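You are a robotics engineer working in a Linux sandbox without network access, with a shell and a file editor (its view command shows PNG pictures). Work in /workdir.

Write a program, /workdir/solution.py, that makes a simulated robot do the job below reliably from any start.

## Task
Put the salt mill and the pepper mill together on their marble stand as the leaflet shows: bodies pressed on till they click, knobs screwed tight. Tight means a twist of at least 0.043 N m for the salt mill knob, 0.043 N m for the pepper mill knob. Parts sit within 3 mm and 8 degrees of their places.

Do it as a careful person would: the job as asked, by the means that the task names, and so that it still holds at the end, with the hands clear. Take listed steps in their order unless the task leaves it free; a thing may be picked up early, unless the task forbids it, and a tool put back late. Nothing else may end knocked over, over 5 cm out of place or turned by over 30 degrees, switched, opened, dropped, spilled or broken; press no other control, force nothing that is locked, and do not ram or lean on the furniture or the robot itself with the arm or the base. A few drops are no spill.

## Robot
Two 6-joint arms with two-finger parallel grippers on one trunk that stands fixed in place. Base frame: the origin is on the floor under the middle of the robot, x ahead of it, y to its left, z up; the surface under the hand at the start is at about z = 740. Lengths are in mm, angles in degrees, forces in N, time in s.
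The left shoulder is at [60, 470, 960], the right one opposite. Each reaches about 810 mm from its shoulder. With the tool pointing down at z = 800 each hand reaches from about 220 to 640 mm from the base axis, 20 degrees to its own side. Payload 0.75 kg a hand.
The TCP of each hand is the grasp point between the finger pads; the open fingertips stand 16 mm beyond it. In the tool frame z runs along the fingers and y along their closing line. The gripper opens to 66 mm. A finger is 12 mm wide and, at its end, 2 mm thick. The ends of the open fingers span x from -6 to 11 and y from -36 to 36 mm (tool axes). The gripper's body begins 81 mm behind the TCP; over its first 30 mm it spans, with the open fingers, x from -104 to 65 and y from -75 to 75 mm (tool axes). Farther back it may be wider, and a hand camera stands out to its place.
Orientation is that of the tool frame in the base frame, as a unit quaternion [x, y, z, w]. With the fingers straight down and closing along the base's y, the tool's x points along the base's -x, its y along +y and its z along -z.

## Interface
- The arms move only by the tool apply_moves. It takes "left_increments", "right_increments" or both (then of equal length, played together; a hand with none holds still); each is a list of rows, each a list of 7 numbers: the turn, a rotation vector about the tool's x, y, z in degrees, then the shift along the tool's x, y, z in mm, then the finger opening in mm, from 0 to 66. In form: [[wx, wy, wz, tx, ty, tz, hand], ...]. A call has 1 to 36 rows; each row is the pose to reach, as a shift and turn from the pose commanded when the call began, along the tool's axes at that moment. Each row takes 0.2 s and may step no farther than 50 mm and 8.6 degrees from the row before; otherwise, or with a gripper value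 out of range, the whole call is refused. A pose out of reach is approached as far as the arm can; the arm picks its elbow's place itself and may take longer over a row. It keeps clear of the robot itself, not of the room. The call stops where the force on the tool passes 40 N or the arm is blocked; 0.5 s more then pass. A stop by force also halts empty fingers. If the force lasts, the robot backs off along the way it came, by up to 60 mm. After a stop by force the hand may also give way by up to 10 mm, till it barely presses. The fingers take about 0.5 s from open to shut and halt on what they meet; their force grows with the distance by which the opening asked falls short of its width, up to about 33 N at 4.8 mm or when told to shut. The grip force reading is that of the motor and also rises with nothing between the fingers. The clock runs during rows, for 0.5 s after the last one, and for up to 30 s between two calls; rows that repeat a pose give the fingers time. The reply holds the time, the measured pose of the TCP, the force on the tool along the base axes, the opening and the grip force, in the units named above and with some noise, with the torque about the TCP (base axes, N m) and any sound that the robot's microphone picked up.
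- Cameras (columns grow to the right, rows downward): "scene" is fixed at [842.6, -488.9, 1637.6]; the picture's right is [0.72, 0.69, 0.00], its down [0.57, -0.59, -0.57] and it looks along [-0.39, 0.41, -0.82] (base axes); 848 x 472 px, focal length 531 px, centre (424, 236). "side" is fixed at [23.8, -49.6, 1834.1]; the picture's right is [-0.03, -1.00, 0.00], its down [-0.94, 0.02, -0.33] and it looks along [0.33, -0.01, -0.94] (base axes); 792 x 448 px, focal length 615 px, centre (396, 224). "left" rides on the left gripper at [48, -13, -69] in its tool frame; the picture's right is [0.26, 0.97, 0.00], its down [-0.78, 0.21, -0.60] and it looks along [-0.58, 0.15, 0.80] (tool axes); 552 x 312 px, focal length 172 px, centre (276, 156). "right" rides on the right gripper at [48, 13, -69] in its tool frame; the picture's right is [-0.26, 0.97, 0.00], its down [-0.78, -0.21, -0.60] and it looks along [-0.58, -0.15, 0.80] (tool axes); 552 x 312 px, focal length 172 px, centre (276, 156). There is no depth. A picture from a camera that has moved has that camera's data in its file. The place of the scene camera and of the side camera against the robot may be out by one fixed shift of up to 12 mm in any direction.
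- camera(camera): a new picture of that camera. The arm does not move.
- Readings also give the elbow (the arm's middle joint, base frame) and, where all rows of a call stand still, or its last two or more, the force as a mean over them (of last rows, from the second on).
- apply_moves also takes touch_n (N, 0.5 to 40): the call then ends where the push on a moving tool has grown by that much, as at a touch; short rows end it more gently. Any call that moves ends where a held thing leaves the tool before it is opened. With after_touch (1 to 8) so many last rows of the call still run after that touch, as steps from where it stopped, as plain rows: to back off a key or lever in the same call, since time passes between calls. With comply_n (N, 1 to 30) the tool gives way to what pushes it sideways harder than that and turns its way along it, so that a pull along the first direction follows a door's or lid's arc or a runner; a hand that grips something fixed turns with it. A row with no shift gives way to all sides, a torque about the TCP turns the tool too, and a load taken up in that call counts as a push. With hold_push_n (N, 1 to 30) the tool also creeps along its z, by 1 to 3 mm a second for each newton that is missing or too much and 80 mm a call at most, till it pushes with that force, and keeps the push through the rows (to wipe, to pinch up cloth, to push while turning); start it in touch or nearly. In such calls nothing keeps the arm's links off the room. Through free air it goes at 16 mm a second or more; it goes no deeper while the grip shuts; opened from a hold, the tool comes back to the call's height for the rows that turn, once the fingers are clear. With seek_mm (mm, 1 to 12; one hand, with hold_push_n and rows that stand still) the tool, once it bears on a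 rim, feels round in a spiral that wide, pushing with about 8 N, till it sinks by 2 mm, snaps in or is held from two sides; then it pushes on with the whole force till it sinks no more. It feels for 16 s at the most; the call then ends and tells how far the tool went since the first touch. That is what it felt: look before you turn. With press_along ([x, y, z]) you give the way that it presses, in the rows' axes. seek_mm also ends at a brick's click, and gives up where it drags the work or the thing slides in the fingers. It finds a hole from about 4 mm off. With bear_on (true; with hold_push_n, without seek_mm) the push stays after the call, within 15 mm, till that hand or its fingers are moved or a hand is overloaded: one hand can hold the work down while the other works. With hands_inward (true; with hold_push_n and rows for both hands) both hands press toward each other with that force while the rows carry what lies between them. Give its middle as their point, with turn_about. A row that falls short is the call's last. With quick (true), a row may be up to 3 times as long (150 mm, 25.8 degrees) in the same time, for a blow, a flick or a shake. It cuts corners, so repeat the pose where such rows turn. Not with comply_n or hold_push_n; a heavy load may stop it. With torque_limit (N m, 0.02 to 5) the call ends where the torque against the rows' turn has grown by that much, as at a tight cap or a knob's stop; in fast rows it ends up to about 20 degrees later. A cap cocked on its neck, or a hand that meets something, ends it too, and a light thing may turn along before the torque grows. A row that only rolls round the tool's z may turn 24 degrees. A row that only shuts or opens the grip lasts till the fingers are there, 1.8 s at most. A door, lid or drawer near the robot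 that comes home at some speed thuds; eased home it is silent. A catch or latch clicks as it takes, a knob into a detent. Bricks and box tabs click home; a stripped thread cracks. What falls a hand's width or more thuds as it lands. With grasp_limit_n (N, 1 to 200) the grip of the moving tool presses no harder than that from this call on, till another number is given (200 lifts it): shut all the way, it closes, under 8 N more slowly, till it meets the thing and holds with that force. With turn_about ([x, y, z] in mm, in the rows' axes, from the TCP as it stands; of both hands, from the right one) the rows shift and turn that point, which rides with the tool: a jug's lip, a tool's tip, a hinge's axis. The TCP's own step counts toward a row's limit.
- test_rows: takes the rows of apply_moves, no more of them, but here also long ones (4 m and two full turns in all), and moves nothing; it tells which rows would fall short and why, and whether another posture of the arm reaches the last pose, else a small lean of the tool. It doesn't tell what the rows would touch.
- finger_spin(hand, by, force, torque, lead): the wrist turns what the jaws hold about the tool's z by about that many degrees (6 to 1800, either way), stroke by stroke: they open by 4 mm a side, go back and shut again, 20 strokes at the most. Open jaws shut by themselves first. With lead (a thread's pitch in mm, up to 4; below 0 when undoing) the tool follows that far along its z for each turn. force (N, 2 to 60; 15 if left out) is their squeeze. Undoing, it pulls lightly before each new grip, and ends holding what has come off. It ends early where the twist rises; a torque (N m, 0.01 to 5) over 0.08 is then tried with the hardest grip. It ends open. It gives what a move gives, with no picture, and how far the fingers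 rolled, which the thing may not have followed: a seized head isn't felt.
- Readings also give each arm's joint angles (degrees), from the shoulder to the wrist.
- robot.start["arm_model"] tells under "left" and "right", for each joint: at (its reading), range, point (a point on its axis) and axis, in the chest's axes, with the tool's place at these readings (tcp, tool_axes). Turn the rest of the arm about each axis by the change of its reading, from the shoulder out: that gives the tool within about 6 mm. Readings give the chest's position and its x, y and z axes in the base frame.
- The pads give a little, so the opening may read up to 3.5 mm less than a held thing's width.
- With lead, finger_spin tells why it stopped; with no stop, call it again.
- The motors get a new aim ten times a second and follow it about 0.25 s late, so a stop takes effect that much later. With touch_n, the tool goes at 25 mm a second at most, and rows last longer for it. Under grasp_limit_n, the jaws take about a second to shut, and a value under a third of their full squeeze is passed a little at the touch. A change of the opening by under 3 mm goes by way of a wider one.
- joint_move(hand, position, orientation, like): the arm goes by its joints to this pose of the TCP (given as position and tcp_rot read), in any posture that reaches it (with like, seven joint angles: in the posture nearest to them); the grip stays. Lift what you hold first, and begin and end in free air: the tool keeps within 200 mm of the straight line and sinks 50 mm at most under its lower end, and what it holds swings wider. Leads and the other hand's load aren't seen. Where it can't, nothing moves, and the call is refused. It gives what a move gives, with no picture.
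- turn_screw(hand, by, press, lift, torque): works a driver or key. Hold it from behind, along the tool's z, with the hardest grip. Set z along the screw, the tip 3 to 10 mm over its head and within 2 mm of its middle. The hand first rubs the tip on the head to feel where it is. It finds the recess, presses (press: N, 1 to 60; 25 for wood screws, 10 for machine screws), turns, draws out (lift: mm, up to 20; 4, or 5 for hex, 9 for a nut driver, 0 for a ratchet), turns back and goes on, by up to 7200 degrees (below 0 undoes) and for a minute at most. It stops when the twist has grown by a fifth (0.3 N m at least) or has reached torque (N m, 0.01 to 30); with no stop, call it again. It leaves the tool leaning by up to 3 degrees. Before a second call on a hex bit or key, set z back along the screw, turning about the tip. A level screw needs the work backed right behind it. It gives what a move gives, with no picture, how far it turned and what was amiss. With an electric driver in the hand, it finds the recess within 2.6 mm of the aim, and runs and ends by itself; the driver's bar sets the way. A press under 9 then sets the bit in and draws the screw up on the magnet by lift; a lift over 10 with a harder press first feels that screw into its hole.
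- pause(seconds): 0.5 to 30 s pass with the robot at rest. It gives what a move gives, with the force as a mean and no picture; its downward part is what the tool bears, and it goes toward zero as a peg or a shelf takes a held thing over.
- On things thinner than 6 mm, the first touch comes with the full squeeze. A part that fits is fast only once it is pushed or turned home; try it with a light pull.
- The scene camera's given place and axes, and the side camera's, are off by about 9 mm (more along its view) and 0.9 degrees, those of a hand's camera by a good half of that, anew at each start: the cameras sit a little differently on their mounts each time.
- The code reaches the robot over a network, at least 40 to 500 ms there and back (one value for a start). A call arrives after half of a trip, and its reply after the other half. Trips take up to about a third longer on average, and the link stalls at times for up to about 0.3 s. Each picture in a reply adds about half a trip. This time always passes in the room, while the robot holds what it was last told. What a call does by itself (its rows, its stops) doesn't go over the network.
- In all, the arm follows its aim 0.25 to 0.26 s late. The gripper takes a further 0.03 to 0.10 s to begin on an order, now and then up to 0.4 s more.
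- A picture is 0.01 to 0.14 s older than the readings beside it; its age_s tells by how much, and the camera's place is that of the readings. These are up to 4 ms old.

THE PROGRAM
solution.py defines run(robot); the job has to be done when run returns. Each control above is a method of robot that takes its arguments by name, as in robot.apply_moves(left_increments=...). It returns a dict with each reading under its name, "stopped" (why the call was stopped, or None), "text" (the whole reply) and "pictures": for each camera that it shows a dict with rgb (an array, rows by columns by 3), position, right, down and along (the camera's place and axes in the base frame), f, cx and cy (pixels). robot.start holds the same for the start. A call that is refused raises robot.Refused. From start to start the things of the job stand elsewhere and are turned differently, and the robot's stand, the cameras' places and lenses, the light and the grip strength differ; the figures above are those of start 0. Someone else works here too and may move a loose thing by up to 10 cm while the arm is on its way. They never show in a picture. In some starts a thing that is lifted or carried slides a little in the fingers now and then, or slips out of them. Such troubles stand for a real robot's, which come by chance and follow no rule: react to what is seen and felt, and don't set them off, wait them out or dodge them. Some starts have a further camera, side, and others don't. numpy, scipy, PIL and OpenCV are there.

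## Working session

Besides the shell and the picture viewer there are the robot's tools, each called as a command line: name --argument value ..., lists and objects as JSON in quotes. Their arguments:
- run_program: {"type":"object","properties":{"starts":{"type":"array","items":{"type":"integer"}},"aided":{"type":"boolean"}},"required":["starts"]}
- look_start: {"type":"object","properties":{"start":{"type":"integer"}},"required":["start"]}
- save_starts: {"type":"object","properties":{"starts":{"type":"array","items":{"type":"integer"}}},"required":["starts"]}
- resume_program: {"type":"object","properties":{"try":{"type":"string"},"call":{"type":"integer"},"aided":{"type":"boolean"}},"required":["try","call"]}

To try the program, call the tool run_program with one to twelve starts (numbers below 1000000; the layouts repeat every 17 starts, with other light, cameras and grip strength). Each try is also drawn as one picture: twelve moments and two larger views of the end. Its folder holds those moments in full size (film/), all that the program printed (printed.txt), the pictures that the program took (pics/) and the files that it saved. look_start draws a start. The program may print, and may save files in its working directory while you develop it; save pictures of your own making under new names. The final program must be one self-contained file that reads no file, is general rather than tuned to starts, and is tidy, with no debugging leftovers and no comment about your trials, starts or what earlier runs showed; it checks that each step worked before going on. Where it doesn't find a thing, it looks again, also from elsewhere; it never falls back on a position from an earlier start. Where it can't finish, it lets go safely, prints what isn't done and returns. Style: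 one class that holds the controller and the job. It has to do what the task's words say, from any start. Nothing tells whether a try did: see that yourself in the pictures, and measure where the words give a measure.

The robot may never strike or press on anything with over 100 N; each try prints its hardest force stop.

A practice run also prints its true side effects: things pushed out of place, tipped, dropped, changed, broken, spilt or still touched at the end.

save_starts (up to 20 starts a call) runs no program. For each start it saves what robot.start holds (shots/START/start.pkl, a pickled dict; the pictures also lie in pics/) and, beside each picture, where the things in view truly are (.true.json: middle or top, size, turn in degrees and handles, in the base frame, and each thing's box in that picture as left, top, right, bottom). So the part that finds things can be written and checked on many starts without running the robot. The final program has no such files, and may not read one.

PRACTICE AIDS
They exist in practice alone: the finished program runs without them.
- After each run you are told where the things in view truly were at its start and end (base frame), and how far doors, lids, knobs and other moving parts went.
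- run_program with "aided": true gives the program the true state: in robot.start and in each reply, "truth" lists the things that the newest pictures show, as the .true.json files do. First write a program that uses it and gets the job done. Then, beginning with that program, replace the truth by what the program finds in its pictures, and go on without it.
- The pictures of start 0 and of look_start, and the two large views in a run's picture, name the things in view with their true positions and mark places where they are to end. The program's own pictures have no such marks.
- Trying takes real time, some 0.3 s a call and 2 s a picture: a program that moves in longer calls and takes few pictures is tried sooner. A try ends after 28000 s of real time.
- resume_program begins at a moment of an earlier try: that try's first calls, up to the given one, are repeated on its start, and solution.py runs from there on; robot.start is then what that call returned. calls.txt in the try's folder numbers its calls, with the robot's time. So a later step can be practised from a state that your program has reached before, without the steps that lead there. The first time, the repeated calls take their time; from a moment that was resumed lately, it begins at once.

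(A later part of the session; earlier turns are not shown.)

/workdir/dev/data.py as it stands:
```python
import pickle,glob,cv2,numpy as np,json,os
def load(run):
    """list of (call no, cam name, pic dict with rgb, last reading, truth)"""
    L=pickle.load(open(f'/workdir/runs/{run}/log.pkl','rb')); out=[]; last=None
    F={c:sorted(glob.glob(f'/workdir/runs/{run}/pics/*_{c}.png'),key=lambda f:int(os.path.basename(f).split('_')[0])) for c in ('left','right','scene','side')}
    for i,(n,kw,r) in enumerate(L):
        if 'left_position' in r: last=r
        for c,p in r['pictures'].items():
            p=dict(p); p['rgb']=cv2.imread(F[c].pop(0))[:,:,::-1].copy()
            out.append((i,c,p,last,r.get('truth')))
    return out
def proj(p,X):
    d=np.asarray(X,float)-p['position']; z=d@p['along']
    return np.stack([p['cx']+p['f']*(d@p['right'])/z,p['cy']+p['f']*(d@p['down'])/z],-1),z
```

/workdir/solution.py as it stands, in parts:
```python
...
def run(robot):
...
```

run_program --starts '[17,18,19,20,21,22,23,24,25]' --aided true

```text
start 17: the program ran to its end; ended at 74 s after 58 calls; force stops 0; side effects: none; picture: runs/028_start17/film.png
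truly, at the start (base frame, mm): marble mill stand middle [482.0, -81.0, 751.0], turned 13.0 degrees; salt mill foot middle [362.0, 270.0, 761.0], turned 146.0 degrees; salt mill shaft middle [536.0, 223.0, 831.0], turned -90.0 degrees; salt burr ring middle [330.0, 41.0, 749.0], turned 53.0 degrees; mill spring middle [417.0, 208.0, 763.0], turned -153.0 degrees; mill bush middle [499.0, 65.0, 748.0], turned -45.0 degrees; salt mill top middle [410.0, 405.0, 757.0], turned -112.0 degrees; pepper mill foot middle [325.0, -133.0, 749.0], turned -13.0 degrees; pepper mill shaft middle [536.0, -313.0, 831.0], turned -90.0 degrees; pepper burr ring middle [357.0, -275.0, 761.0], turned 36.0 degrees; mill spring middle [533.0, -465.0, 751.0], turned -47.0 degrees; mill bush middle [451.0, -399.0, 760.0], turned 152.0 degrees; pepper mill top middle [561.0, -228.0, 769.0], turned -18.0 degrees; salt mill body middle [575.0, 394.0, 790.0], turned -20.0 degrees; salt mill knob middle [474.0, 193.0, 762.0], turned 158.0 degrees; pepper mill body middle [456.0, -493.0, 790.0], turned -56.0 degrees
truly, at the end (base frame, mm): marble mill stand middle [482.0, -81.0, 751.0], turned 13.0 degrees; salt mill foot middle [362.0, 270.0, 761.0], turned 146.0 degrees; salt mill shaft middle [536.0, 223.0, 831.0], turned -90.0 degrees; salt burr ring middle [330.0, 41.0, 749.0], turned 53.0 degrees; mill spring middle [417.0, 208.0, 763.0], turned -153.0 degrees; mill bush middle [499.0, 65.0, 748.0], turned -45.0 degrees; salt mill top middle [410.0, 405.0, 757.0], turned -112.0 degrees; pepper mill foot middle [325.0, -133.0, 749.0], turned -13.0 degrees; pepper mill shaft middle [536.0, -313.0, 831.0], turned -90.0 degrees; pepper burr ring middle [357.0, -275.0, 761.0], turned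 36.0 degrees; mill spring middle [533.0, -465.0, 751.0], turned -47.0 degrees; mill bush middle [451.0, -399.0, 760.0], turned 152.0 degrees; pepper mill top middle [561.0, -228.0, 769.0], turned -18.0 degrees; salt mill body middle [575.0, 394.0, 790.0], turned -20.0 degrees; salt mill knob middle [474.0, 193.0, 762.0], turned 158.0 degrees; pepper mill body middle [456.0, -493.0, 790.0], turned -56.0 degrees

start 18: the program ran to its end; ended at 52 s after 58 calls; force stops 0; side effects: none; picture: runs/028_start18/film.png
truly, at the start (base frame, mm): marble mill stand middle [494.0, -21.0, 751.0], turned 23.0 degrees; salt mill foot middle [322.0, 15.0, 749.0], turned -63.0 degrees; salt mill shaft middle [536.0, 273.0, 831.0], turned -90.0 degrees; salt burr ring middle [466.0, 438.0, 749.0], turned -133.0 degrees; mill spring middle [603.0, 246.0, 751.0], turned 81.0 degrees; mill bush middle [309.0, -86.0, 748.0], turned 58.0 degrees; salt mill top middle [462.0, 115.0, 763.0], turned -4.0 degrees; pepper mill foot middle [423.0, -167.0, 761.0], turned -80.0 degrees; pepper mill shaft middle [536.0, -263.0, 831.0], turned -90.0 degrees; pepper burr ring middle [308.0, -221.0, 749.0], turned -178.0 degrees; mill spring middle [478.0, -252.0, 763.0], turned -167.0 degrees; mill bush middle [516.0, -409.0, 754.0], turned 11.0 degrees; pepper mill top middle [463.0, -307.0, 769.0], turned 164.0 degrees; salt mill body middle [366.0, 147.0, 802.0], turned -133.0 degrees; salt mill knob middle [520.0, 431.0, 750.0], turned -77.0 degrees; pepper mill body middle [444.0, -451.0, 790.0], turned -18.0 degrees
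truly, at the end (base frame, mm): marble mill stand middle [494.0, -21.0, 751.0], turned 23.0 degrees; salt mill foot middle [322.0, 15.0, 749.0], turned -63.0 degrees; salt mill shaft middle [536.0, 273.0, 831.0], turned -90.0 degrees; salt burr ring middle [466.0, 438.0, 749.0], turned -133.0 degrees; mill spring middle [603.0, 246.0, 751.0], turned 81.0 degrees; mill bush middle [309.0, -86.0, 748.0], turned 58.0 degrees; salt mill top middle [462.0, 115.0, 763.0], turned -4.0 degrees; pepper mill foot middle [423.0, -167.0, 761.0], turned -80.0 degrees; pepper mill shaft middle [536.0, -263.0, 831.0], turned -90.0 degrees; pepper burr ring middle [308.0, -221.0, 749.0], turned -178.0 degrees; mill spring middle [478.0, -252.0, 763.0], turned -167.0 degrees; mill bush middle [516.0, -409.0, 754.0], turned 11.0 degrees; pepper mill top middle [463.0, -307.0, 769.0], turned 164.0 degrees; salt mill body middle [366.0, 147.0, 802.0], turned -133.0 degrees; salt mill knob middle [520.0, 431.0, 750.0], turned -77.0 degrees; pepper mill body middle [444.0, -451.0, 790.0], turned -18.0 degrees

start 19: the program ran to its end; ended at 50 s after 58 calls; force stops 0; side effects: none; picture: runs/028_start19/film.png
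truly, at the start (base frame, mm): marble mill stand middle [331.0, -54.0, 751.0], turned -89.0 degrees; salt mill foot middle [531.0, 69.0, 756.0], turned -118.0 degrees; salt mill shaft middle [536.0, 223.0, 831.0], turned -90.0 degrees; salt burr ring middle [317.0, 240.0, 749.0], turned 39.0 degrees; mill spring middle [504.0, 239.0, 763.0], turned -179.0 degrees; mill bush middle [377.0, 372.0, 750.0], turned 9.0 degrees; salt mill top middle [621.0, 242.0, 757.0], turned -9.0 degrees; pepper mill foot middle [565.0, -27.0, 749.0], turned -167.0 degrees; pepper mill shaft middle [536.0, -313.0, 831.0], turned -90.0 degrees; pepper burr ring middle [553.0, -140.0, 749.0], turned -62.0 degrees; mill spring middle [583.0, -357.0, 746.0], turned -13.0 degrees; mill bush middle [603.0, -323.0, 748.0], turned 8.0 degrees; pepper mill top middle [355.0, -469.0, 763.0], turned -42.0 degrees; salt mill body middle [418.0, 211.0, 802.0], turned 77.0 degrees; salt mill knob middle [305.0, 176.0, 750.0], turned -22.0 degrees; pepper mill body middle [472.0, -399.0, 802.0], turned 73.0 degrees
truly, at the end (base frame, mm): marble mill stand middle [331.0, -54.0, 751.0], turned -89.0 degrees; salt mill foot middle [531.0, 69.0, 756.0], turned -118.0 degrees; salt mill shaft middle [536.0, 223.0, 831.0], turned -90.0 degrees; salt burr ring middle [317.0, 240.0, 749.0], turned 39.0 degrees; mill spring middle [504.0, 239.0, 763.0], turned -179.0 degrees; mill bush middle [377.0, 372.0, 750.0], turned 9.0 degrees; salt mill top middle [621.0, 242.0, 757.0], turned -9.0 degrees; pepper mill foot middle [565.0, -27.0, 749.0], turned -167.0 degrees; pepper mill shaft middle [536.0, -313.0, 831.0], turned -90.0 degrees; pepper burr ring middle [553.0, -140.0, 749.0], turned -62.0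 degrees; mill spring middle [583.0, -357.0, 746.0], turned -13.0 degrees; mill bush middle [603.0, -323.0, 748.0], turned 8.0 degrees; pepper mill top middle [355.0, -469.0, 763.0], turned -42.0 degrees; salt mill body middle [418.0, 211.0, 802.0], turned 77.0 degrees; salt mill knob middle [305.0, 176.0, 750.0], turned -22.0 degrees; pepper mill body middle [472.0, -399.0, 802.0], turned 73.0 degrees

start 20: the program ran to its end; ended at 54 s after 58 calls; force stops 0; side effects: none; picture: runs/028_start20/film.png
truly, at the start (base frame, mm): marble mill stand middle [404.0, -59.0, 751.0], turned 179.0 degrees; salt mill foot middle [531.0, 45.0, 749.0], turned -168.0 degrees; salt mill shaft middle [536.0, 223.0, 831.0], turned -90.0 degrees; salt burr ring middle [635.0, 269.0, 749.0], turned -12.0 degrees; mill spring middle [308.0, 41.0, 751.0], turned -85.0 degrees; mill bush middle [408.0, 266.0, 760.0], turned 163.0 degrees; salt mill top middle [322.0, 380.0, 757.0], turned -67.0 degrees; pepper mill foot middle [358.0, -197.0, 761.0], turned 13.0 degrees; pepper mill shaft middle [536.0, -313.0, 831.0], turned -90.0 degrees; pepper burr ring middle [317.0, -352.0, 749.0], turned 87.0 degrees; mill spring middle [544.0, -172.0, 751.0], turned 45.0 degrees; mill bush middle [410.0, 37.0, 748.0], turned 25.0 degrees; pepper mill top middle [403.0, -346.0, 769.0], turned 77.0 degrees; salt mill body middle [550.0, 446.0, 766.0], turned 8.0 degrees; salt mill knob middle [534.0, -51.0, 750.0], turned 8.0 degrees; pepper mill body middle [651.0, -472.0, 766.0], turned 69.0 degrees
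truly, at the end (base frame, mm): marble mill stand middle [404.0, -59.0, 751.0], turned 179.0 degrees; salt mill foot middle [531.0, 45.0, 749.0], turned -168.0 degrees; salt mill shaft middle [536.0, 223.0, 831.0], turned -90.0 degrees; salt burr ring middle [635.0, 269.0, 749.0], turned -12.0 degrees; mill spring middle [308.0, 41.0, 751.0], turned -85.0 degrees; mill bush middle [408.0, 266.0, 760.0], turned 163.0 degrees; salt mill top middle [322.0, 380.0, 757.0], turned -67.0 degrees; pepper mill foot middle [358.0, -197.0, 761.0], turned 13.0 degrees; pepper mill shaft middle [536.0, -313.0, 831.0], turned -90.0 degrees; pepper burr ring middle [317.0, -352.0, 749.0], turned 87.0 degrees; mill spring middle [544.0, -172.0, 751.0], turned 45.0 degrees; mill bush middle [410.0, 37.0, 748.0], turned 25.0 degrees; pepper mill top middle [403.0, -346.0, 769.0], turned 77.0 degrees; salt mill body middle [550.0, 446.0, 766.0], turned 8.0 degrees; salt mill knob middle [534.0, -51.0, 750.0], turned 8.0 degrees; pepper mill body middle [651.0, -472.0, 766.0], turned 69.0 degrees

start 21: the program ran to its end; ended at 53 s after 58 calls; force stops 0; side effects: none; picture: runs/028_start21/film.png
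truly, at the start (base frame, mm): marble mill stand middle [506.0, 54.0, 751.0], turned -100.0 degrees; salt mill foot middle [439.0, 487.0, 749.0], turned -93.0 degrees; salt mill shaft middle [536.0, 323.0, 831.0], turned -90.0 degrees; salt burr ring middle [607.0, 437.0, 749.0], turned 161.0 degrees; mill spring middle [306.0, 239.0, 751.0], turned -53.0 degrees; mill bush middle [317.0, 20.0, 748.0], turned -34.0 degrees; salt mill top middle [312.0, 368.0, 763.0], turned -116.0 degrees; pepper mill foot middle [465.0, -379.0, 749.0], turned -109.0 degrees; pepper mill shaft middle [536.0, -213.0, 831.0], turned -90.0 degrees; pepper burr ring middle [361.0, -84.0, 761.0], turned -73.0 degrees; mill spring middle [305.0, -127.0, 751.0], turned -167.0 degrees; mill bush middle [347.0, 105.0, 748.0], turned 120.0 degrees; pepper mill top middle [369.0, -394.0, 757.0], turned 13.0 degrees; salt mill body middle [469.0, 318.0, 802.0], turned 38.0 degrees; salt mill knob middle [590.0, 207.0, 750.0], turned -71.0 degrees; pepper mill body middle [627.0, -212.0, 790.0], turned -159.0 degrees
truly, at the end (base frame, mm): marble mill stand middle [506.0, 54.0, 751.0], turned -100.0 degrees; salt mill foot middle [439.0, 487.0, 749.0], turned -93.0 degrees; salt mill shaft middle [536.0, 323.0, 831.0], turned -90.0 degrees; salt burr ring middle [607.0, 437.0, 749.0], turned 161.0 degrees; mill spring middle [306.0, 239.0, 751.0], turned -53.0 degrees; mill bush middle [317.0, 20.0, 748.0], turned -34.0 degrees; salt mill top middle [312.0, 368.0, 763.0], turned -116.0 degrees; pepper mill foot middle [465.0, -379.0, 749.0], turned -109.0 degrees; pepper mill shaft middle [536.0, -213.0, 831.0], turned -90.0 degrees; pepper burr ring middle [361.0, -84.0, 761.0],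 turned -73.0 degrees; mill spring middle [305.0, -127.0, 751.0], turned -167.0 degrees; mill bush middle [347.0, 105.0, 748.0], turned 120.0 degrees; pepper mill top middle [369.0, -394.0, 757.0], turned 13.0 degrees; salt mill body middle [469.0, 318.0, 802.0], turned 38.0 degrees; salt mill knob middle [590.0, 207.0, 750.0], turned -71.0 degrees; pepper mill body middle [627.0, -212.0, 790.0], turned -159.0 degrees

start 22: the program ran to its end; ended at 60 s after 58 calls; force stops 0; side effects: none; picture: runs/028_start22/film.png
truly, at the start (base frame, mm): marble mill stand middle [522.0, 44.0, 751.0], turned 98.0 degrees; salt mill foot middle [395.0, 361.0, 761.0], turned -124.0 degrees; salt mill shaft middle [535.0, 310.0, 831.0], turned -93.0 degrees; salt burr ring middle [382.0, 102.0, 749.0], turned 23.0 degrees; mill spring middle [286.0, 75.0, 751.0], turned 158.0 degrees; mill bush middle [332.0, -7.0, 748.0], turned 55.0 degrees; salt mill top middle [557.0, 372.0, 769.0], turned -100.0 degrees; pepper mill foot middle [458.0, -381.0, 749.0], turned 157.0 degrees; pepper mill shaft middle [536.0, -213.0, 831.0], turned -90.0 degrees; pepper burr ring middle [376.0, -102.0, 761.0], turned 81.0 degrees; mill spring middle [350.0, -262.0, 763.0], turned 15.0 degrees; mill bush middle [430.0, -219.0, 760.0], turned 158.0 degrees; pepper mill top middle [540.0, -276.0, 769.0], turned -109.0 degrees; salt mill body middle [524.0, 509.0, 790.0], turned -23.0 degrees; salt mill knob middle [288.0, 119.0, 750.0], turned -133.0 degrees; pepper mill body middle [630.0, -200.0, 790.0], turned -177.0 degrees
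truly, at the end (base frame, mm): marble mill stand middle [522.0, 44.0, 751.0], turned 98.0 degrees; salt mill foot middle [395.0, 361.0, 761.0], turned -124.0 degrees; salt mill shaft middle [535.0, 310.0, 831.0], turned -93.0 degrees; salt burr ring middle [382.0, 102.0, 749.0], turned 23.0 degrees; mill spring middle [286.0, 75.0, 751.0], turned 158.0 degrees; mill bush middle [332.0, -7.0, 748.0], turned 55.0 degrees; salt mill top middle [557.0, 372.0, 769.0], turned -100.0 degrees; pepper mill foot middle [458.0, -381.0, 749.0], turned 157.0 degrees; pepper mill shaft middle [536.0, -213.0, 831.0], turned -90.0 degrees; pepper burr ring middle [376.0, -102.0, 761.0], turned 81.0 degrees; mill spring middle [350.0, -262.0, 763.0], turned 15.0 degrees; mill bush middle [430.0, -219.0, 760.0], turned 158.0 degrees; pepper mill top middle [540.0, -276.0, 769.0], turned -109.0 degrees; salt mill body middle [524.0, 509.0, 790.0], turned -23.0 degrees; salt mill knob middle [288.0, 119.0, 750.0], turned -133.0 degrees; pepper mill body middle [630.0, -200.0, 790.0], turned -177.0 degrees

start 23: the program ran to its end; ended at 46 s after 58 calls; force stops 0; side effects: none; picture: runs/028_start23/film.png
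truly, at the start (base frame, mm): marble mill stand middle [396.0, 6.0, 751.0], turned 113.0 degrees; salt mill foot middle [528.0, 77.0, 749.0], turned -176.0 degrees; salt mill shaft middle [486.0, 273.0, 831.0], turned -90.0 degrees; salt burr ring middle [393.0, 453.0, 749.0], turned -159.0 degrees; mill spring middle [532.0, 209.0, 751.0], turned -94.0 degrees; mill bush middle [360.0, 351.0, 760.0], turned 12.0 degrees; salt mill top middle [569.0, 323.0, 757.0], turned 24.0 degrees; pepper mill foot middle [279.0, -284.0, 760.0], turned -177.0 degrees; pepper mill shaft middle [486.0, -263.0, 831.0], turned -90.0 degrees; pepper burr ring middle [575.0, -287.0, 749.0], turned -66.0 degrees; mill spring middle [511.0, -144.0, 763.0], turned -31.0 degrees; mill bush middle [302.0, -215.0, 760.0], turned -57.0 degrees; pepper mill top middle [367.0, -446.0, 757.0], turned -7.0 degrees; salt mill body middle [252.0, 230.0, 790.0], turned 89.0 degrees; salt mill knob middle [446.0, 275.0, 762.0], turned 52.0 degrees; pepper mill body middle [460.0, -379.0, 802.0], turned 89.0 degrees
truly, at the end (base frame, mm): marble mill stand middle [396.0, 6.0, 751.0], turned 113.0 degrees; salt mill foot middle [528.0, 77.0, 749.0], turned -176.0 degrees; salt mill shaft middle [486.0, 273.0, 831.0], turned -90.0 degrees; salt burr ring middle [393.0, 453.0, 749.0], turned -159.0 degrees; mill spring middle [532.0, 209.0, 751.0], turned -94.0 degrees; mill bush middle [360.0, 351.0, 760.0], turned 12.0 degrees; salt mill top middle [569.0, 323.0, 757.0], turned 24.0 degrees; pepper mill foot middle [279.0, -284.0, 760.0], turned -177.0 degrees; pepper mill shaft middle [486.0, -263.0, 831.0], turned -90.0 degrees; pepper burr ring middle [575.0, -287.0, 749.0], turned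 -66.0 degrees; mill spring middle [511.0, -144.0, 763.0], turned -31.0 degrees; mill bush middle [302.0, -215.0, 760.0], turned -57.0 degrees; pepper mill top middle [367.0, -446.0, 757.0], turned -7.0 degrees; salt mill body middle [252.0, 230.0, 790.0], turned 89.0 degrees; salt mill knob middle [446.0, 275.0, 762.0], turned 52.0 degrees; pepper mill body middle [460.0, -379.0, 802.0], turned 89.0 degrees

start 24: the program ran to its end; ended at 69 s after 58 calls; force stops 0; side effects: none; picture: runs/028_start24/film.png
truly, at the start (base frame, mm): marble mill stand middle [470.0, 51.0, 751.0], turned -5.0 degrees; salt mill foot middle [476.0, 399.0, 761.0], turned 32.0 degrees; salt mill shaft middle [536.0, 323.0, 831.0], turned -90.0 degrees; salt burr ring middle [323.0, 372.0, 756.0], turned 113.0 degrees; mill spring middle [301.0, 108.0, 751.0], turned -103.0 degrees; mill bush middle [617.0, 377.0, 748.0], turned -14.0 degrees; salt mill top middle [602.0, 446.0, 757.0], turned 99.0 degrees; pepper mill foot middle [567.0, -63.0, 756.0], turned 56.0 degrees; pepper mill shaft middle [536.0, -213.0, 831.0], turned -90.0 degrees; pepper burr ring middle [463.0, -336.0, 761.0], turned -52.0 degrees; mill spring middle [443.0, -31.0, 751.0], turned 158.0 degrees; mill bush middle [357.0, -236.0, 760.0], turned 92.0 degrees; pepper mill top middle [339.0, -311.0, 769.0], turned 158.0 degrees; salt mill body middle [493.0, 503.0, 790.0], turned 166.0 degrees; salt mill knob middle [387.0, -42.0, 750.0], turned -3.0 degrees; pepper mill body middle [543.0, -395.0, 790.0], turned -88.0 degrees
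truly, at the end (base frame, mm): marble mill stand middle [470.0, 51.0, 751.0], turned -5.0 degrees; salt mill foot middle [476.0, 399.0, 761.0], turned 32.0 degrees; salt mill shaft middle [536.0, 323.0, 831.0], turned -90.0 degrees; salt burr ring middle [323.0, 372.0, 756.0], turned 113.0 degrees; mill spring middle [301.0, 108.0, 751.0], turned -103.0 degrees; mill bush middle [617.0, 377.0, 748.0], turned -14.0 degrees; salt mill top middle [602.0, 446.0, 757.0], turned 99.0 degrees; pepper mill foot middle [567.0, -63.0, 756.0], turned 56.0 degrees; pepper mill shaft middle [536.0, -213.0, 831.0], turned -90.0 degrees; pepper burr ring middle [463.0, -336.0, 761.0], turned -52.0 degrees; mill spring middle [443.0, -31.0, 751.0], turned 158.0 degrees; mill bush middle [357.0, -236.0, 760.0], turned 92.0 degrees; pepper mill top middle [339.0, -311.0, 769.0], turned 158.0 degrees; salt mill body middle [493.0, 503.0, 790.0], turned 166.0 degrees; salt mill knob middle [387.0, -42.0, 750.0], turned -3.0 degrees; pepper mill body middle [543.0, -395.0, 790.0], turned -88.0 degrees

start 25: the program ran to its end; ended at 57 s after 58 calls; force stops 0; side effects: none; picture: runs/028_start25/film.png
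truly, at the start (base frame, mm): marble mill stand middle [504.0, 104.0, 751.0], turned -90.0 degrees; salt mill foot middle [412.0, 550.0, 749.0], turned -149.0 degrees; salt mill shaft middle [532.0, 375.0, 831.0], turned -92.0 degrees; salt burr ring middle [528.0, 248.0, 761.0], turned 61.0 degrees; mill spring middle [490.0, 347.0, 763.0], turned 26.0 degrees; mill bush middle [313.0, 223.0, 748.0], turned 158.0 degrees; salt mill top middle [345.0, 428.0, 769.0], turned 8.0 degrees; pepper mill foot middle [337.0, -332.0, 749.0], turned -174.0 degrees; pepper mill shaft middle [536.0, -163.0, 831.0], turned -90.0 degrees; pepper burr ring middle [403.0, 41.0, 749.0], turned 179.0 degrees; mill spring middle [594.0, -142.0, 751.0], turned -141.0 degrees; mill bush middle [414.0, -337.0, 748.0], turned -14.0 degrees; pepper mill top middle [572.0, -74.0, 769.0], turned 129.0 degrees; salt mill body middle [493.0, 458.0, 802.0], turned -121.0 degrees; salt mill knob middle [287.0, 139.0, 750.0], turned -3.0 degrees; pepper mill body middle [548.0, -295.0, 802.0], turned 25.0 degrees
truly, at the end (base frame, mm): marble mill stand middle [504.0, 104.0, 751.0], turned -90.0 degrees; salt mill foot middle [412.0, 550.0, 749.0], turned -149.0 degrees; salt mill shaft middle [532.0, 375.0, 831.0], turned -92.0 degrees; salt burr ring middle [528.0, 248.0, 761.0], turned 61.0 degrees; mill spring middle [490.0, 347.0, 763.0], turned 26.0 degrees; mill bush middle [313.0, 223.0, 748.0], turned 158.0 degrees; salt mill top middle [345.0, 428.0, 769.0], turned 8.0 degrees; pepper mill foot middle [337.0, -332.0, 749.0], turned -174.0 degrees; pepper mill shaft middle [536.0, -163.0, 831.0], turned -90.0 degrees; pepper burr ring middle [403.0, 41.0, 749.0], turned 179.0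 degrees; mill spring middle [594.0, -142.0, 751.0], turned -141.0 degrees; mill bush middle [414.0, -337.0, 748.0], turned -14.0 degrees; pepper mill top middle [572.0, -74.0, 769.0], turned 129.0 degrees; salt mill body middle [493.0, 458.0, 802.0], turned -121.0 degrees; salt mill knob middle [287.0, 139.0, 750.0], turned -3.0 degrees; pepper mill body middle [548.0, -295.0, 802.0], turned 25.0 degrees
```

run_program --starts '[26,27,28,29,30,31,32,33]' --aided true

```text
start 26: the program ran to its end; ended at 54 s after 58 calls; force stops 0; side effects: none; picture: runs/029_start26/film.png
truly, at the start (base frame, mm): marble mill stand middle [507.0, 41.0, 751.0], turned -88.0 degrees; salt mill foot middle [312.0, 276.0, 757.0], turned -178.0 degrees; salt mill shaft middle [531.0, 327.0, 831.0], turned -93.0 degrees; salt burr ring middle [322.0, 418.0, 756.0], turned 73.0 degrees; mill spring middle [406.0, 39.0, 751.0], turned 125.0 degrees; mill bush middle [319.0, 80.0, 748.0], turned 85.0 degrees; salt mill top middle [441.0, 407.0, 769.0], turned -26.0 degrees; pepper mill foot middle [428.0, -147.0, 761.0], turned 119.0 degrees; pepper mill shaft middle [542.0, -225.0, 831.0], turned -84.0 degrees; pepper burr ring middle [392.0, -38.0, 749.0], turned 123.0 degrees; mill spring middle [289.0, -127.0, 751.0], turned 97.0 degrees; mill bush middle [516.0, -383.0, 748.0], turned -16.0 degrees; pepper mill top middle [364.0, -410.0, 757.0], turned 107.0 degrees; salt mill body middle [562.0, 440.0, 802.0], turned 35.0 degrees; salt mill knob middle [589.0, 48.0, 750.0], turned 144.0 degrees; pepper mill body middle [455.0, -237.0, 802.0], turned -74.0 degrees
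truly, at the end (base frame, mm): marble mill stand middle [507.0, 41.0, 751.0], turned -88.0 degrees; salt mill foot middle [312.0, 276.0, 757.0], turned -178.0 degrees; salt mill shaft middle [531.0, 327.0, 831.0], turned -93.0 degrees; salt burr ring middle [322.0, 418.0, 756.0], turned 73.0 degrees; mill spring middle [406.0, 39.0, 751.0], turned 125.0 degrees; mill bush middle [319.0, 80.0, 748.0], turned 85.0 degrees; salt mill top middle [441.0, 407.0, 769.0], turned -26.0 degrees; pepper mill foot middle [428.0, -147.0, 761.0], turned 119.0 degrees; pepper mill shaft middle [542.0, -225.0, 831.0], turned -84.0 degrees; pepper burr ring middle [392.0, -38.0, 749.0], turned 123.0 degrees; mill spring middle [289.0, -127.0, 751.0], turned 97.0 degrees; mill bush middle [516.0, -383.0, 748.0], turned -16.0 degrees; pepper mill top middle [364.0, -410.0, 757.0], turned 107.0 degrees; salt mill body middle [562.0, 440.0, 802.0], turned 35.0 degrees; salt mill knob middle [589.0, 48.0, 750.0], turned 144.0 degrees; pepper mill body middle [455.0, -237.0, 802.0], turned -74.0 degrees

start 27: the program ran to its end; ended at 46 s after 58 calls; force stops 0; side effects: none; picture: runs/029_start27/film.png
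truly, at the start (base frame, mm): marble mill stand middle [477.0, -42.0, 751.0], turned -99.0 degrees; salt mill foot middle [343.0, -1.0, 749.0], turned -108.0 degrees; salt mill shaft middle [536.0, 223.0, 831.0], turned -90.0 degrees; salt burr ring middle [401.0, 104.0, 761.0], turned 117.0 degrees; mill spring middle [283.0, 173.0, 751.0], turned -168.0 degrees; mill bush middle [589.0, 350.0, 750.0], turned -40.0 degrees; salt mill top middle [349.0, 340.0, 769.0], turned -156.0 degrees; pepper mill foot middle [342.0, -106.0, 749.0], turned 56.0 degrees; pepper mill shaft middle [536.0, -313.0, 831.0], turned -90.0 degrees; pepper burr ring middle [596.0, -379.0, 757.0], turned 92.0 degrees; mill spring middle [294.0, -332.0, 751.0], turned -74.0 degrees; mill bush middle [588.0, 22.0, 748.0], turned 10.0 degrees; pepper mill top middle [308.0, -445.0, 757.0], turned 111.0 degrees; salt mill body middle [510.0, 391.0, 790.0], turned 24.0 degrees; salt mill knob middle [443.0, 309.0, 762.0], turned -88.0 degrees; pepper mill body middle [450.0, -222.0, 802.0], turned 42.0 degrees
truly, at the end (base frame, mm): marble mill stand middle [477.0, -42.0, 751.0], turned -99.0 degrees; salt mill foot middle [343.0, -1.0, 749.0], turned -108.0 degrees; salt mill shaft middle [536.0, 223.0, 831.0], turned -90.0 degrees; salt burr ring middle [401.0, 104.0, 761.0], turned 117.0 degrees; mill spring middle [283.0, 173.0, 751.0], turned -168.0 degrees; mill bush middle [589.0, 350.0, 750.0], turned -40.0 degrees; salt mill top middle [349.0, 340.0, 769.0], turned -156.0 degrees; pepper mill foot middle [342.0, -106.0, 749.0], turned 56.0 degrees; pepper mill shaft middle [536.0, -313.0, 831.0], turned -90.0 degrees; pepper burr ring middle [596.0, -379.0, 757.0], turned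 92.0 degrees; mill spring middle [294.0, -332.0, 751.0], turned -74.0 degrees; mill bush middle [588.0, 22.0, 748.0], turned 10.0 degrees; pepper mill top middle [308.0, -445.0, 757.0], turned 111.0 degrees; salt mill body middle [510.0, 391.0, 790.0], turned 24.0 degrees; salt mill knob middle [443.0, 309.0, 762.0], turned -88.0 degrees; pepper mill body middle [450.0, -222.0, 802.0], turned 42.0 degrees

start 28: the program ran to its end; ended at 63 s after 58 calls; force stops 0; side effects: none; picture: runs/029_start28/film.png
truly, at the start (base frame, mm): marble mill stand middle [395.0, 56.0, 751.0], turned -41.0 degrees; salt mill foot middle [309.0, 219.0, 761.0], turned 61.0 degrees; salt mill shaft middle [486.0, 323.0, 831.0], turned -90.0 degrees; salt burr ring middle [286.0, 296.0, 761.0], turned 92.0 degrees; mill spring middle [416.0, 456.0, 763.0], turned -10.0 degrees; mill bush middle [272.0, 428.0, 754.0], turned -55.0 degrees; salt mill top middle [408.0, 299.0, 769.0], turned 102.0 degrees; pepper mill foot middle [428.0, -224.0, 761.0], turned -11.0 degrees; pepper mill shaft middle [486.0, -213.0, 831.0], turned -90.0 degrees; pepper burr ring middle [352.0, -342.0, 761.0], turned 161.0 degrees; mill spring middle [402.0, -366.0, 746.0], turned -15.0 degrees; mill bush middle [502.0, -105.0, 760.0], turned 85.0 degrees; pepper mill top middle [284.0, -356.0, 763.0], turned 59.0 degrees; salt mill body middle [580.0, 359.0, 790.0], turned -61.0 degrees; salt mill knob middle [332.0, 406.0, 762.0], turned -57.0 degrees; pepper mill body middle [578.0, -276.0, 790.0], turned -170.0 degrees
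truly, at the end (base frame, mm): marble mill stand middle [395.0, 56.0, 751.0], turned -41.0 degrees; salt mill foot middle [309.0, 219.0, 761.0], turned 61.0 degrees; salt mill shaft middle [486.0, 323.0, 831.0], turned -90.0 degrees; salt burr ring middle [286.0, 296.0, 761.0], turned 92.0 degrees; mill spring middle [416.0, 456.0, 763.0], turned -10.0 degrees; mill bush middle [272.0, 428.0, 754.0], turned -55.0 degrees; salt mill top middle [408.0, 299.0, 769.0], turned 102.0 degrees; pepper mill foot middle [428.0, -224.0, 761.0], turned -11.0 degrees; pepper mill shaft middle [486.0, -213.0, 831.0], turned -90.0 degrees; pepper burr ring middle [352.0, -342.0, 761.0], turned 161.0 degrees; mill spring middle [402.0, -366.0, 746.0], turned -15.0 degrees; mill bush middle [502.0, -105.0, 760.0], turned 85.0 degrees; pepper mill top middle [284.0, -356.0, 763.0], turned 59.0 degrees; salt mill body middle [580.0, 359.0, 790.0], turned -61.0 degrees; salt mill knob middle [332.0, 406.0, 762.0], turned -57.0 degrees; pepper mill body middle [578.0, -276.0, 790.0], turned -170.0 degrees

start 29: the program ran to its end; ended at 52 s after 58 calls; force stops 0; side effects: none; picture: runs/029_start29/film.png
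truly, at the start (base frame, mm): marble mill stand middle [419.0, 0.0, 751.0], turned 168.0 degrees; salt mill foot middle [326.0, 351.0, 761.0], turned -5.0 degrees; salt mill shaft middle [478.0, 220.0, 831.0], turned -91.0 degrees; salt burr ring middle [536.0, 206.0, 749.0], turned 14.0 degrees; mill spring middle [276.0, -68.0, 751.0], turned -69.0 degrees; mill bush middle [316.0, 178.0, 760.0], turned -141.0 degrees; salt mill top middle [417.0, 338.0, 769.0], turned 106.0 degrees; pepper mill foot middle [433.0, -181.0, 761.0], turned 37.0 degrees; pepper mill shaft middle [486.0, -313.0, 831.0], turned -90.0 degrees; pepper burr ring middle [491.0, -379.0, 761.0], turned 51.0 degrees; mill spring middle [482.0, -440.0, 763.0], turned -70.0 degrees; mill bush middle [276.0, -166.0, 750.0], turned 95.0 degrees; pepper mill top middle [315.0, -430.0, 769.0], turned -124.0 degrees; salt mill body middle [606.0, 342.0, 766.0], turned 178.0 degrees; salt mill knob middle [384.0, -111.0, 750.0], turned 94.0 degrees; pepper mill body middle [570.0, -368.0, 790.0], turned -40.0 degrees
truly, at the end (base frame, mm): marble mill stand middle [419.0, 0.0, 751.0], turned 168.0 degrees; salt mill foot middle [326.0, 351.0, 761.0], turned -5.0 degrees; salt mill shaft middle [478.0, 220.0, 831.0], turned -91.0 degrees; salt burr ring middle [536.0, 206.0, 749.0], turned 14.0 degrees; mill spring middle [276.0, -68.0, 751.0], turned -69.0 degrees; mill bush middle [316.0, 178.0, 760.0], turned -141.0 degrees; salt mill top middle [417.0, 338.0, 769.0], turned 106.0 degrees; pepper mill foot middle [433.0, -181.0, 761.0], turned 37.0 degrees; pepper mill shaft middle [486.0, -313.0, 831.0], turned -90.0 degrees; pepper burr ring middle [491.0, -379.0, 761.0], turned 51.0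 degrees; mill spring middle [482.0, -440.0, 763.0], turned -70.0 degrees; mill bush middle [276.0, -166.0, 750.0], turned 95.0 degrees; pepper mill top middle [315.0, -430.0, 769.0], turned -124.0 degrees; salt mill body middle [606.0, 342.0, 766.0], turned 178.0 degrees; salt mill knob middle [384.0, -111.0, 750.0], turned 94.0 degrees; pepper mill body middle [570.0, -368.0, 790.0], turned -40.0 degrees

start 30: the program ran to its end; ended at 56 s after 58 calls; force stops 0; side effects: none; picture: runs/029_start30/film.png
truly, at the start (base frame, mm): marble mill stand middle [494.0, -40.0, 751.0], turned -80.0 degrees; salt mill foot middle [350.0, 387.0, 749.0], turned -4.0 degrees; salt mill shaft middle [536.0, 223.0, 831.0], turned -90.0 degrees; salt burr ring middle [371.0, -17.0, 749.0], turned 120.0 degrees; mill spring middle [448.0, 166.0, 763.0], turned 51.0 degrees; mill bush middle [478.0, 385.0, 748.0], turned -180.0 degrees; salt mill top middle [544.0, 380.0, 763.0], turned -17.0 degrees; pepper mill foot middle [456.0, -218.0, 761.0], turned -97.0 degrees; pepper mill shaft middle [536.0, -313.0, 831.0], turned -90.0 degrees; pepper burr ring middle [438.0, -287.0, 761.0], turned 158.0 degrees; mill spring middle [602.0, -408.0, 751.0], turned 94.0 degrees; mill bush middle [323.0, -97.0, 748.0], turned 75.0 degrees; pepper mill top middle [388.0, -469.0, 763.0], turned 26.0 degrees; salt mill body middle [625.0, 248.0, 790.0], turned -69.0 degrees; salt mill knob middle [301.0, 104.0, 750.0], turned -25.0 degrees; pepper mill body middle [532.0, -499.0, 790.0], turned -69.0 degrees
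truly, at the end (base frame, mm): marble mill stand middle [494.0, -40.0, 751.0], turned -80.0 degrees; salt mill foot middle [350.0, 387.0, 749.0], turned -4.0 degrees; salt mill shaft middle [536.0, 223.0, 831.0], turned -90.0 degrees; salt burr ring middle [371.0, -17.0, 749.0], turned 120.0 degrees; mill spring middle [448.0, 166.0, 763.0], turned 51.0 degrees; mill bush middle [478.0, 385.0, 748.0], turned -180.0 degrees; salt mill top middle [544.0, 380.0, 763.0], turned -17.0 degrees; pepper mill foot middle [456.0, -218.0, 761.0], turned -97.0 degrees; pepper mill shaft middle [536.0, -313.0, 831.0], turned -90.0 degrees; pepper burr ring middle [438.0, -287.0, 761.0], turned 158.0 degrees; mill spring middle [602.0, -408.0, 751.0], turned 94.0 degrees; mill bush middle [323.0, -97.0, 748.0], turned 75.0 degrees; pepper mill top middle [388.0, -469.0, 763.0], turned 26.0 degrees; salt mill body middle [625.0, 248.0, 790.0], turned -69.0 degrees; salt mill knob middle [301.0, 104.0, 750.0], turned -25.0 degrees; pepper mill body middle [532.0, -499.0, 790.0], turned -69.0 degrees

start 31: the program ran to its end; ended at 62 s after 58 calls; force stops 0; side effects: none; picture: runs/029_start31/film.png
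truly, at the start (base frame, mm): marble mill stand middle [497.0, 112.0, 751.0], turned -92.0 degrees; salt mill foot middle [342.0, 182.0, 749.0], turned -51.0 degrees; salt mill shaft middle [536.0, 373.0, 831.0], turned -90.0 degrees; salt burr ring middle [588.0, 202.0, 749.0], turned -164.0 degrees; mill spring middle [355.0, 321.0, 763.0], turned -7.0 degrees; mill bush middle [567.0, 302.0, 760.0], turned -61.0 degrees; salt mill top middle [587.0, 532.0, 757.0], turned -103.0 degrees; pepper mill foot middle [321.0, 67.0, 749.0], turned -16.0 degrees; pepper mill shaft middle [536.0, -163.0, 831.0], turned -90.0 degrees; pepper burr ring middle [585.0, -60.0, 756.0], turned 41.0 degrees; mill spring middle [314.0, -184.0, 751.0], turned -77.0 degrees; mill bush middle [302.0, -113.0, 748.0], turned -4.0 degrees; pepper mill top middle [451.0, -121.0, 769.0], turned 162.0 degrees; salt mill body middle [416.0, 554.0, 790.0], turned -77.0 degrees; salt mill knob middle [335.0, 245.0, 762.0], turned -173.0 degrees; pepper mill body middle [473.0, -287.0, 802.0], turned -54.0 degrees
truly, at the end (base frame, mm): marble mill stand middle [497.0, 112.0, 751.0], turned -92.0 degrees; salt mill foot middle [342.0, 182.0, 749.0], turned -51.0 degrees; salt mill shaft middle [536.0, 373.0, 831.0], turned -90.0 degrees; salt burr ring middle [588.0, 202.0, 749.0], turned -164.0 degrees; mill spring middle [355.0, 321.0, 763.0], turned -7.0 degrees; mill bush middle [567.0, 302.0, 760.0], turned -61.0 degrees; salt mill top middle [587.0, 532.0, 757.0], turned -103.0 degrees; pepper mill foot middle [321.0, 67.0, 749.0], turned -16.0 degrees; pepper mill shaft middle [536.0, -163.0, 831.0], turned -90.0 degrees; pepper burr ring middle [585.0, -60.0, 756.0], turned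 41.0 degrees; mill spring middle [314.0, -184.0, 751.0], turned -77.0 degrees; mill bush middle [302.0, -113.0, 748.0], turned -4.0 degrees; pepper mill top middle [451.0, -121.0, 769.0], turned 162.0 degrees; salt mill body middle [416.0, 554.0, 790.0], turned -77.0 degrees; salt mill knob middle [335.0, 245.0, 762.0], turned -173.0 degrees; pepper mill body middle [473.0, -287.0, 802.0], turned -54.0 degrees

start 32: the program ran to its end; ended at 67 s after 58 calls; force stops 0; side effects: none; picture: runs/029_start32/film.png
truly, at the start (base frame, mm): marble mill stand middle [372.0, -37.0, 751.0], turned -60.0 degrees; salt mill foot middle [303.0, 257.0, 749.0], turned -177.0 degrees; salt mill shaft middle [536.0, 223.0, 831.0], turned -90.0 degrees; salt burr ring middle [422.0, 378.0, 749.0], turned -115.0 degrees; mill spring middle [355.0, 146.0, 763.0], turned -166.0 degrees; mill bush middle [562.0, -72.0, 748.0], turned 87.0 degrees; salt mill top middle [429.0, 298.0, 769.0], turned -105.0 degrees; pepper mill foot middle [432.0, -322.0, 761.0], turned 89.0 degrees; pepper mill shaft middle [536.0, -313.0, 831.0], turned -90.0 degrees; pepper burr ring middle [602.0, -315.0, 749.0], turned -89.0 degrees; mill spring middle [586.0, -373.0, 751.0], turned 98.0 degrees; mill bush middle [544.0, -459.0, 754.0], turned 150.0 degrees; pepper mill top middle [455.0, -404.0, 769.0], turned -138.0 degrees; salt mill body middle [318.0, 411.0, 766.0], turned 27.0 degrees; salt mill knob middle [534.0, 378.0, 750.0], turned 107.0 degrees; pepper mill body middle [327.0, -523.0, 766.0], turned -14.0 degrees
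truly, at the end (base frame, mm): marble mill stand middle [372.0, -37.0, 751.0], turned -60.0 degrees; salt mill foot middle [303.0, 257.0, 749.0], turned -177.0 degrees; salt mill shaft middle [536.0, 223.0, 831.0], turned -90.0 degrees; salt burr ring middle [422.0, 378.0, 749.0], turned -115.0 degrees; mill spring middle [355.0, 146.0, 763.0], turned -166.0 degrees; mill bush middle [562.0, -72.0, 748.0], turned 87.0 degrees; salt mill top middle [429.0, 298.0, 769.0], turned -105.0 degrees; pepper mill foot middle [432.0, -322.0, 761.0], turned 89.0 degrees; pepper mill shaft middle [536.0, -313.0, 831.0], turned -90.0 degrees; pepper burr ring middle [602.0, -315.0, 749.0], turned -89.0 degrees; mill spring middle [586.0, -373.0, 751.0], turned 98.0 degrees; mill bush middle [544.0, -459.0, 754.0], turned 150.0 degrees; pepper mill top middle [455.0, -404.0, 769.0], turned -138.0 degrees; salt mill body middle [318.0, 411.0, 766.0], turned 27.0 degrees; salt mill knob middle [534.0, 378.0, 750.0], turned 107.0 degrees; pepper mill body middle [327.0, -523.0, 766.0], turned -14.0 degrees

start 33: the program ran to its end; ended at 49 s after 58 calls; force stops 0; side effects: none; picture: runs/029_start33/film.png
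truly, at the start (base frame, mm): marble mill stand middle [496.0, 56.0, 751.0], turned -179.0 degrees; salt mill foot middle [509.0, 375.0, 761.0], turned 152.0 degrees; salt mill shaft middle [585.0, 276.0, 831.0], turned -89.0 degrees; salt burr ring middle [478.0, 182.0, 761.0], turned 176.0 degrees; mill spring middle [399.0, 168.0, 763.0], turned 12.0 degrees; mill bush middle [406.0, 314.0, 760.0], turned -166.0 degrees; salt mill top middle [374.0, 397.0, 764.0], turned -122.0 degrees; pepper mill foot middle [681.0, -331.0, 749.0], turned 8.0 degrees; pepper mill shaft middle [586.0, -263.0, 831.0], turned -90.0 degrees; pepper burr ring middle [515.0, -431.0, 749.0], turned 56.0 degrees; mill spring middle [434.0, -397.0, 763.0], turned -104.0 degrees; mill bush middle [538.0, -340.0, 760.0], turned -151.0 degrees; pepper mill top middle [632.0, -424.0, 757.0], turned -171.0 degrees; salt mill body middle [680.0, 388.0, 790.0], turned -125.0 degrees; salt mill knob middle [571.0, 231.0, 762.0], turned 153.0 degrees; pepper mill body middle [411.0, -73.0, 790.0], turned 63.0 degrees
truly, at the end (base frame, mm): marble mill stand middle [496.0, 56.0, 751.0], turned -179.0 degrees; salt mill foot middle [509.0, 375.0, 761.0], turned 152.0 degrees; salt mill shaft middle [585.0, 276.0, 831.0], turned -89.0 degrees; salt burr ring middle [478.0, 182.0, 761.0], turned 176.0 degrees; mill spring middle [399.0, 168.0, 763.0], turned 12.0 degrees; mill bush middle [406.0, 314.0, 760.0], turned -166.0 degrees; salt mill top middle [374.0, 397.0, 764.0], turned -122.0 degrees; pepper mill foot middle [681.0, -331.0, 749.0], turned 8.0 degrees; pepper mill shaft middle [586.0, -263.0, 831.0], turned -90.0 degrees; pepper burr ring middle [515.0, -431.0, 749.0],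 turned 56.0 degrees; mill spring middle [434.0, -397.0, 763.0], turned -104.0 degrees; mill bush middle [538.0, -340.0, 760.0], turned -151.0 degrees; pepper mill top middle [632.0, -424.0, 757.0], turned -171.0 degrees; salt mill body middle [680.0, 388.0, 790.0], turned -125.0 degrees; salt mill knob middle [571.0, 231.0, 762.0], turned 153.0 degrees; pepper mill body middle [411.0, -73.0, 790.0], turned 63.0 degrees
```

```bash
cd /workdir; python - <<'EOF'
import pickle,numpy as np,glob
np.set_printoptions(precision=2,suppress=True,linewidth=200)
L=[(f,l) for f in glob.glob('runs/02[789]_*/lag.pkl') for l in pickle.load(open(f,'rb'))]
q=np.array([l[3] for f,l in L]); d=q-np.array([l[2] for f,l in L]); o=q-np.array([l[4] for f,l in L]); run=np.array([f+l[0] for f,l in L])
r=np.pi/180; s=q[:,1]*r; f=(q[:,1]+q[:,2]-90)*r; w=np.cos(f)*np.cos(q[:,4]*r)-np.sin(f)*np.sin(q[:,4]*r)*np.cos(q[:,3]*r)
for j in range(6):
  for sg in (1,-1):
    k=sg*d[:,j]>1
    X={1:np.c_[1+0*s,np.sin(s),np.cos(f),w],2:np.c_[1+0*s,np.cos(f),w],4:np.c_[1+0*s,w]}.get(j,np.c_[1+0*s])[k]
    c=np.linalg.lstsq(X,o[k,j],rcond=None)[0]; e=o[k,j]-X@c
    per=[e[run[k]==u].mean() for u in set(run[k])]
    print(j,sg,k.sum(),c,'sd %.2f'%e.std(),'per-run sd %.2f'%np.std(per),'mean %.2f'%o[k,j].mean())
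print(np.cos(f).min(),w.min(),w.max(),s.min(),s.max())
EOF
cat > dev/fing.py <<'EOF'
import sys,glob,cv2,numpy as np; sys.path.insert(0,'/workdir/dev')
from data import load
ims=[]
for cam in ('right','left'):
    D=[d for d in load('028_start17') if d[1]==cam]
    A=np.array([p['rgb'] for i,c,p,l,T in D if l[cam+'_grip_width']>60]).astype(float)
    m=np.percentile(A,80,axis=0); ims.append(cv2.resize((255*np.clip(m/200,0,1)**.45).astype(np.uint8)[60:,:,::-1],None,fx=2.6,fy=2.6,interpolation=cv2.INTER_CUBIC))
cv2.imwrite('/workdir/v/a.png',np.vstack(ims))
EOF
python dev/fing.py
```

```text
0 1 246 [-0.04] sd 0.21 per-run sd 0.11 mean -0.04
0 -1 239 [0.03] sd 0.21 per-run sd 0.11 mean 0.03
1 1 300 [-2.42  0.23  2.6   0.1 ] sd 0.12 per-run sd 0.04 mean 0.19
1 -1 249 [1.03 1.31 0.11 0.28] sd 0.12 per-run sd 0.06 mean 1.31
2 1 253 [-0.23  0.16  0.02] sd 0.14 per-run sd 0.07 mean -0.08
2 -1 308 [ 1.14 -0.21  0.07] sd 0.18 per-run sd 0.09 mean 0.93
3 1 180 [-0.2] sd 0.14 per-run sd 0.06 mean -0.20
3 -1 172 [0.22] sd 0.14 per-run sd 0.05 mean 0.22
4 1 232 [-0.16  0.39] sd 0.16 per-run sd 0.06 mean -0.23
4 -1 301 [0.25 0.25] sd 0.17 per-run sd 0.07 mean 0.22
5 1 265 [-0.21] sd 0.17 per-run sd 0.06 mean -0.21
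5 -1 267 [0.21] sd 0.17 per-run sd 0.07 mean 0.21
0.9266161039336918 -0.34412732704067084 0.37856214189185633 -0.3457633161521225 0.8127423520786405
```

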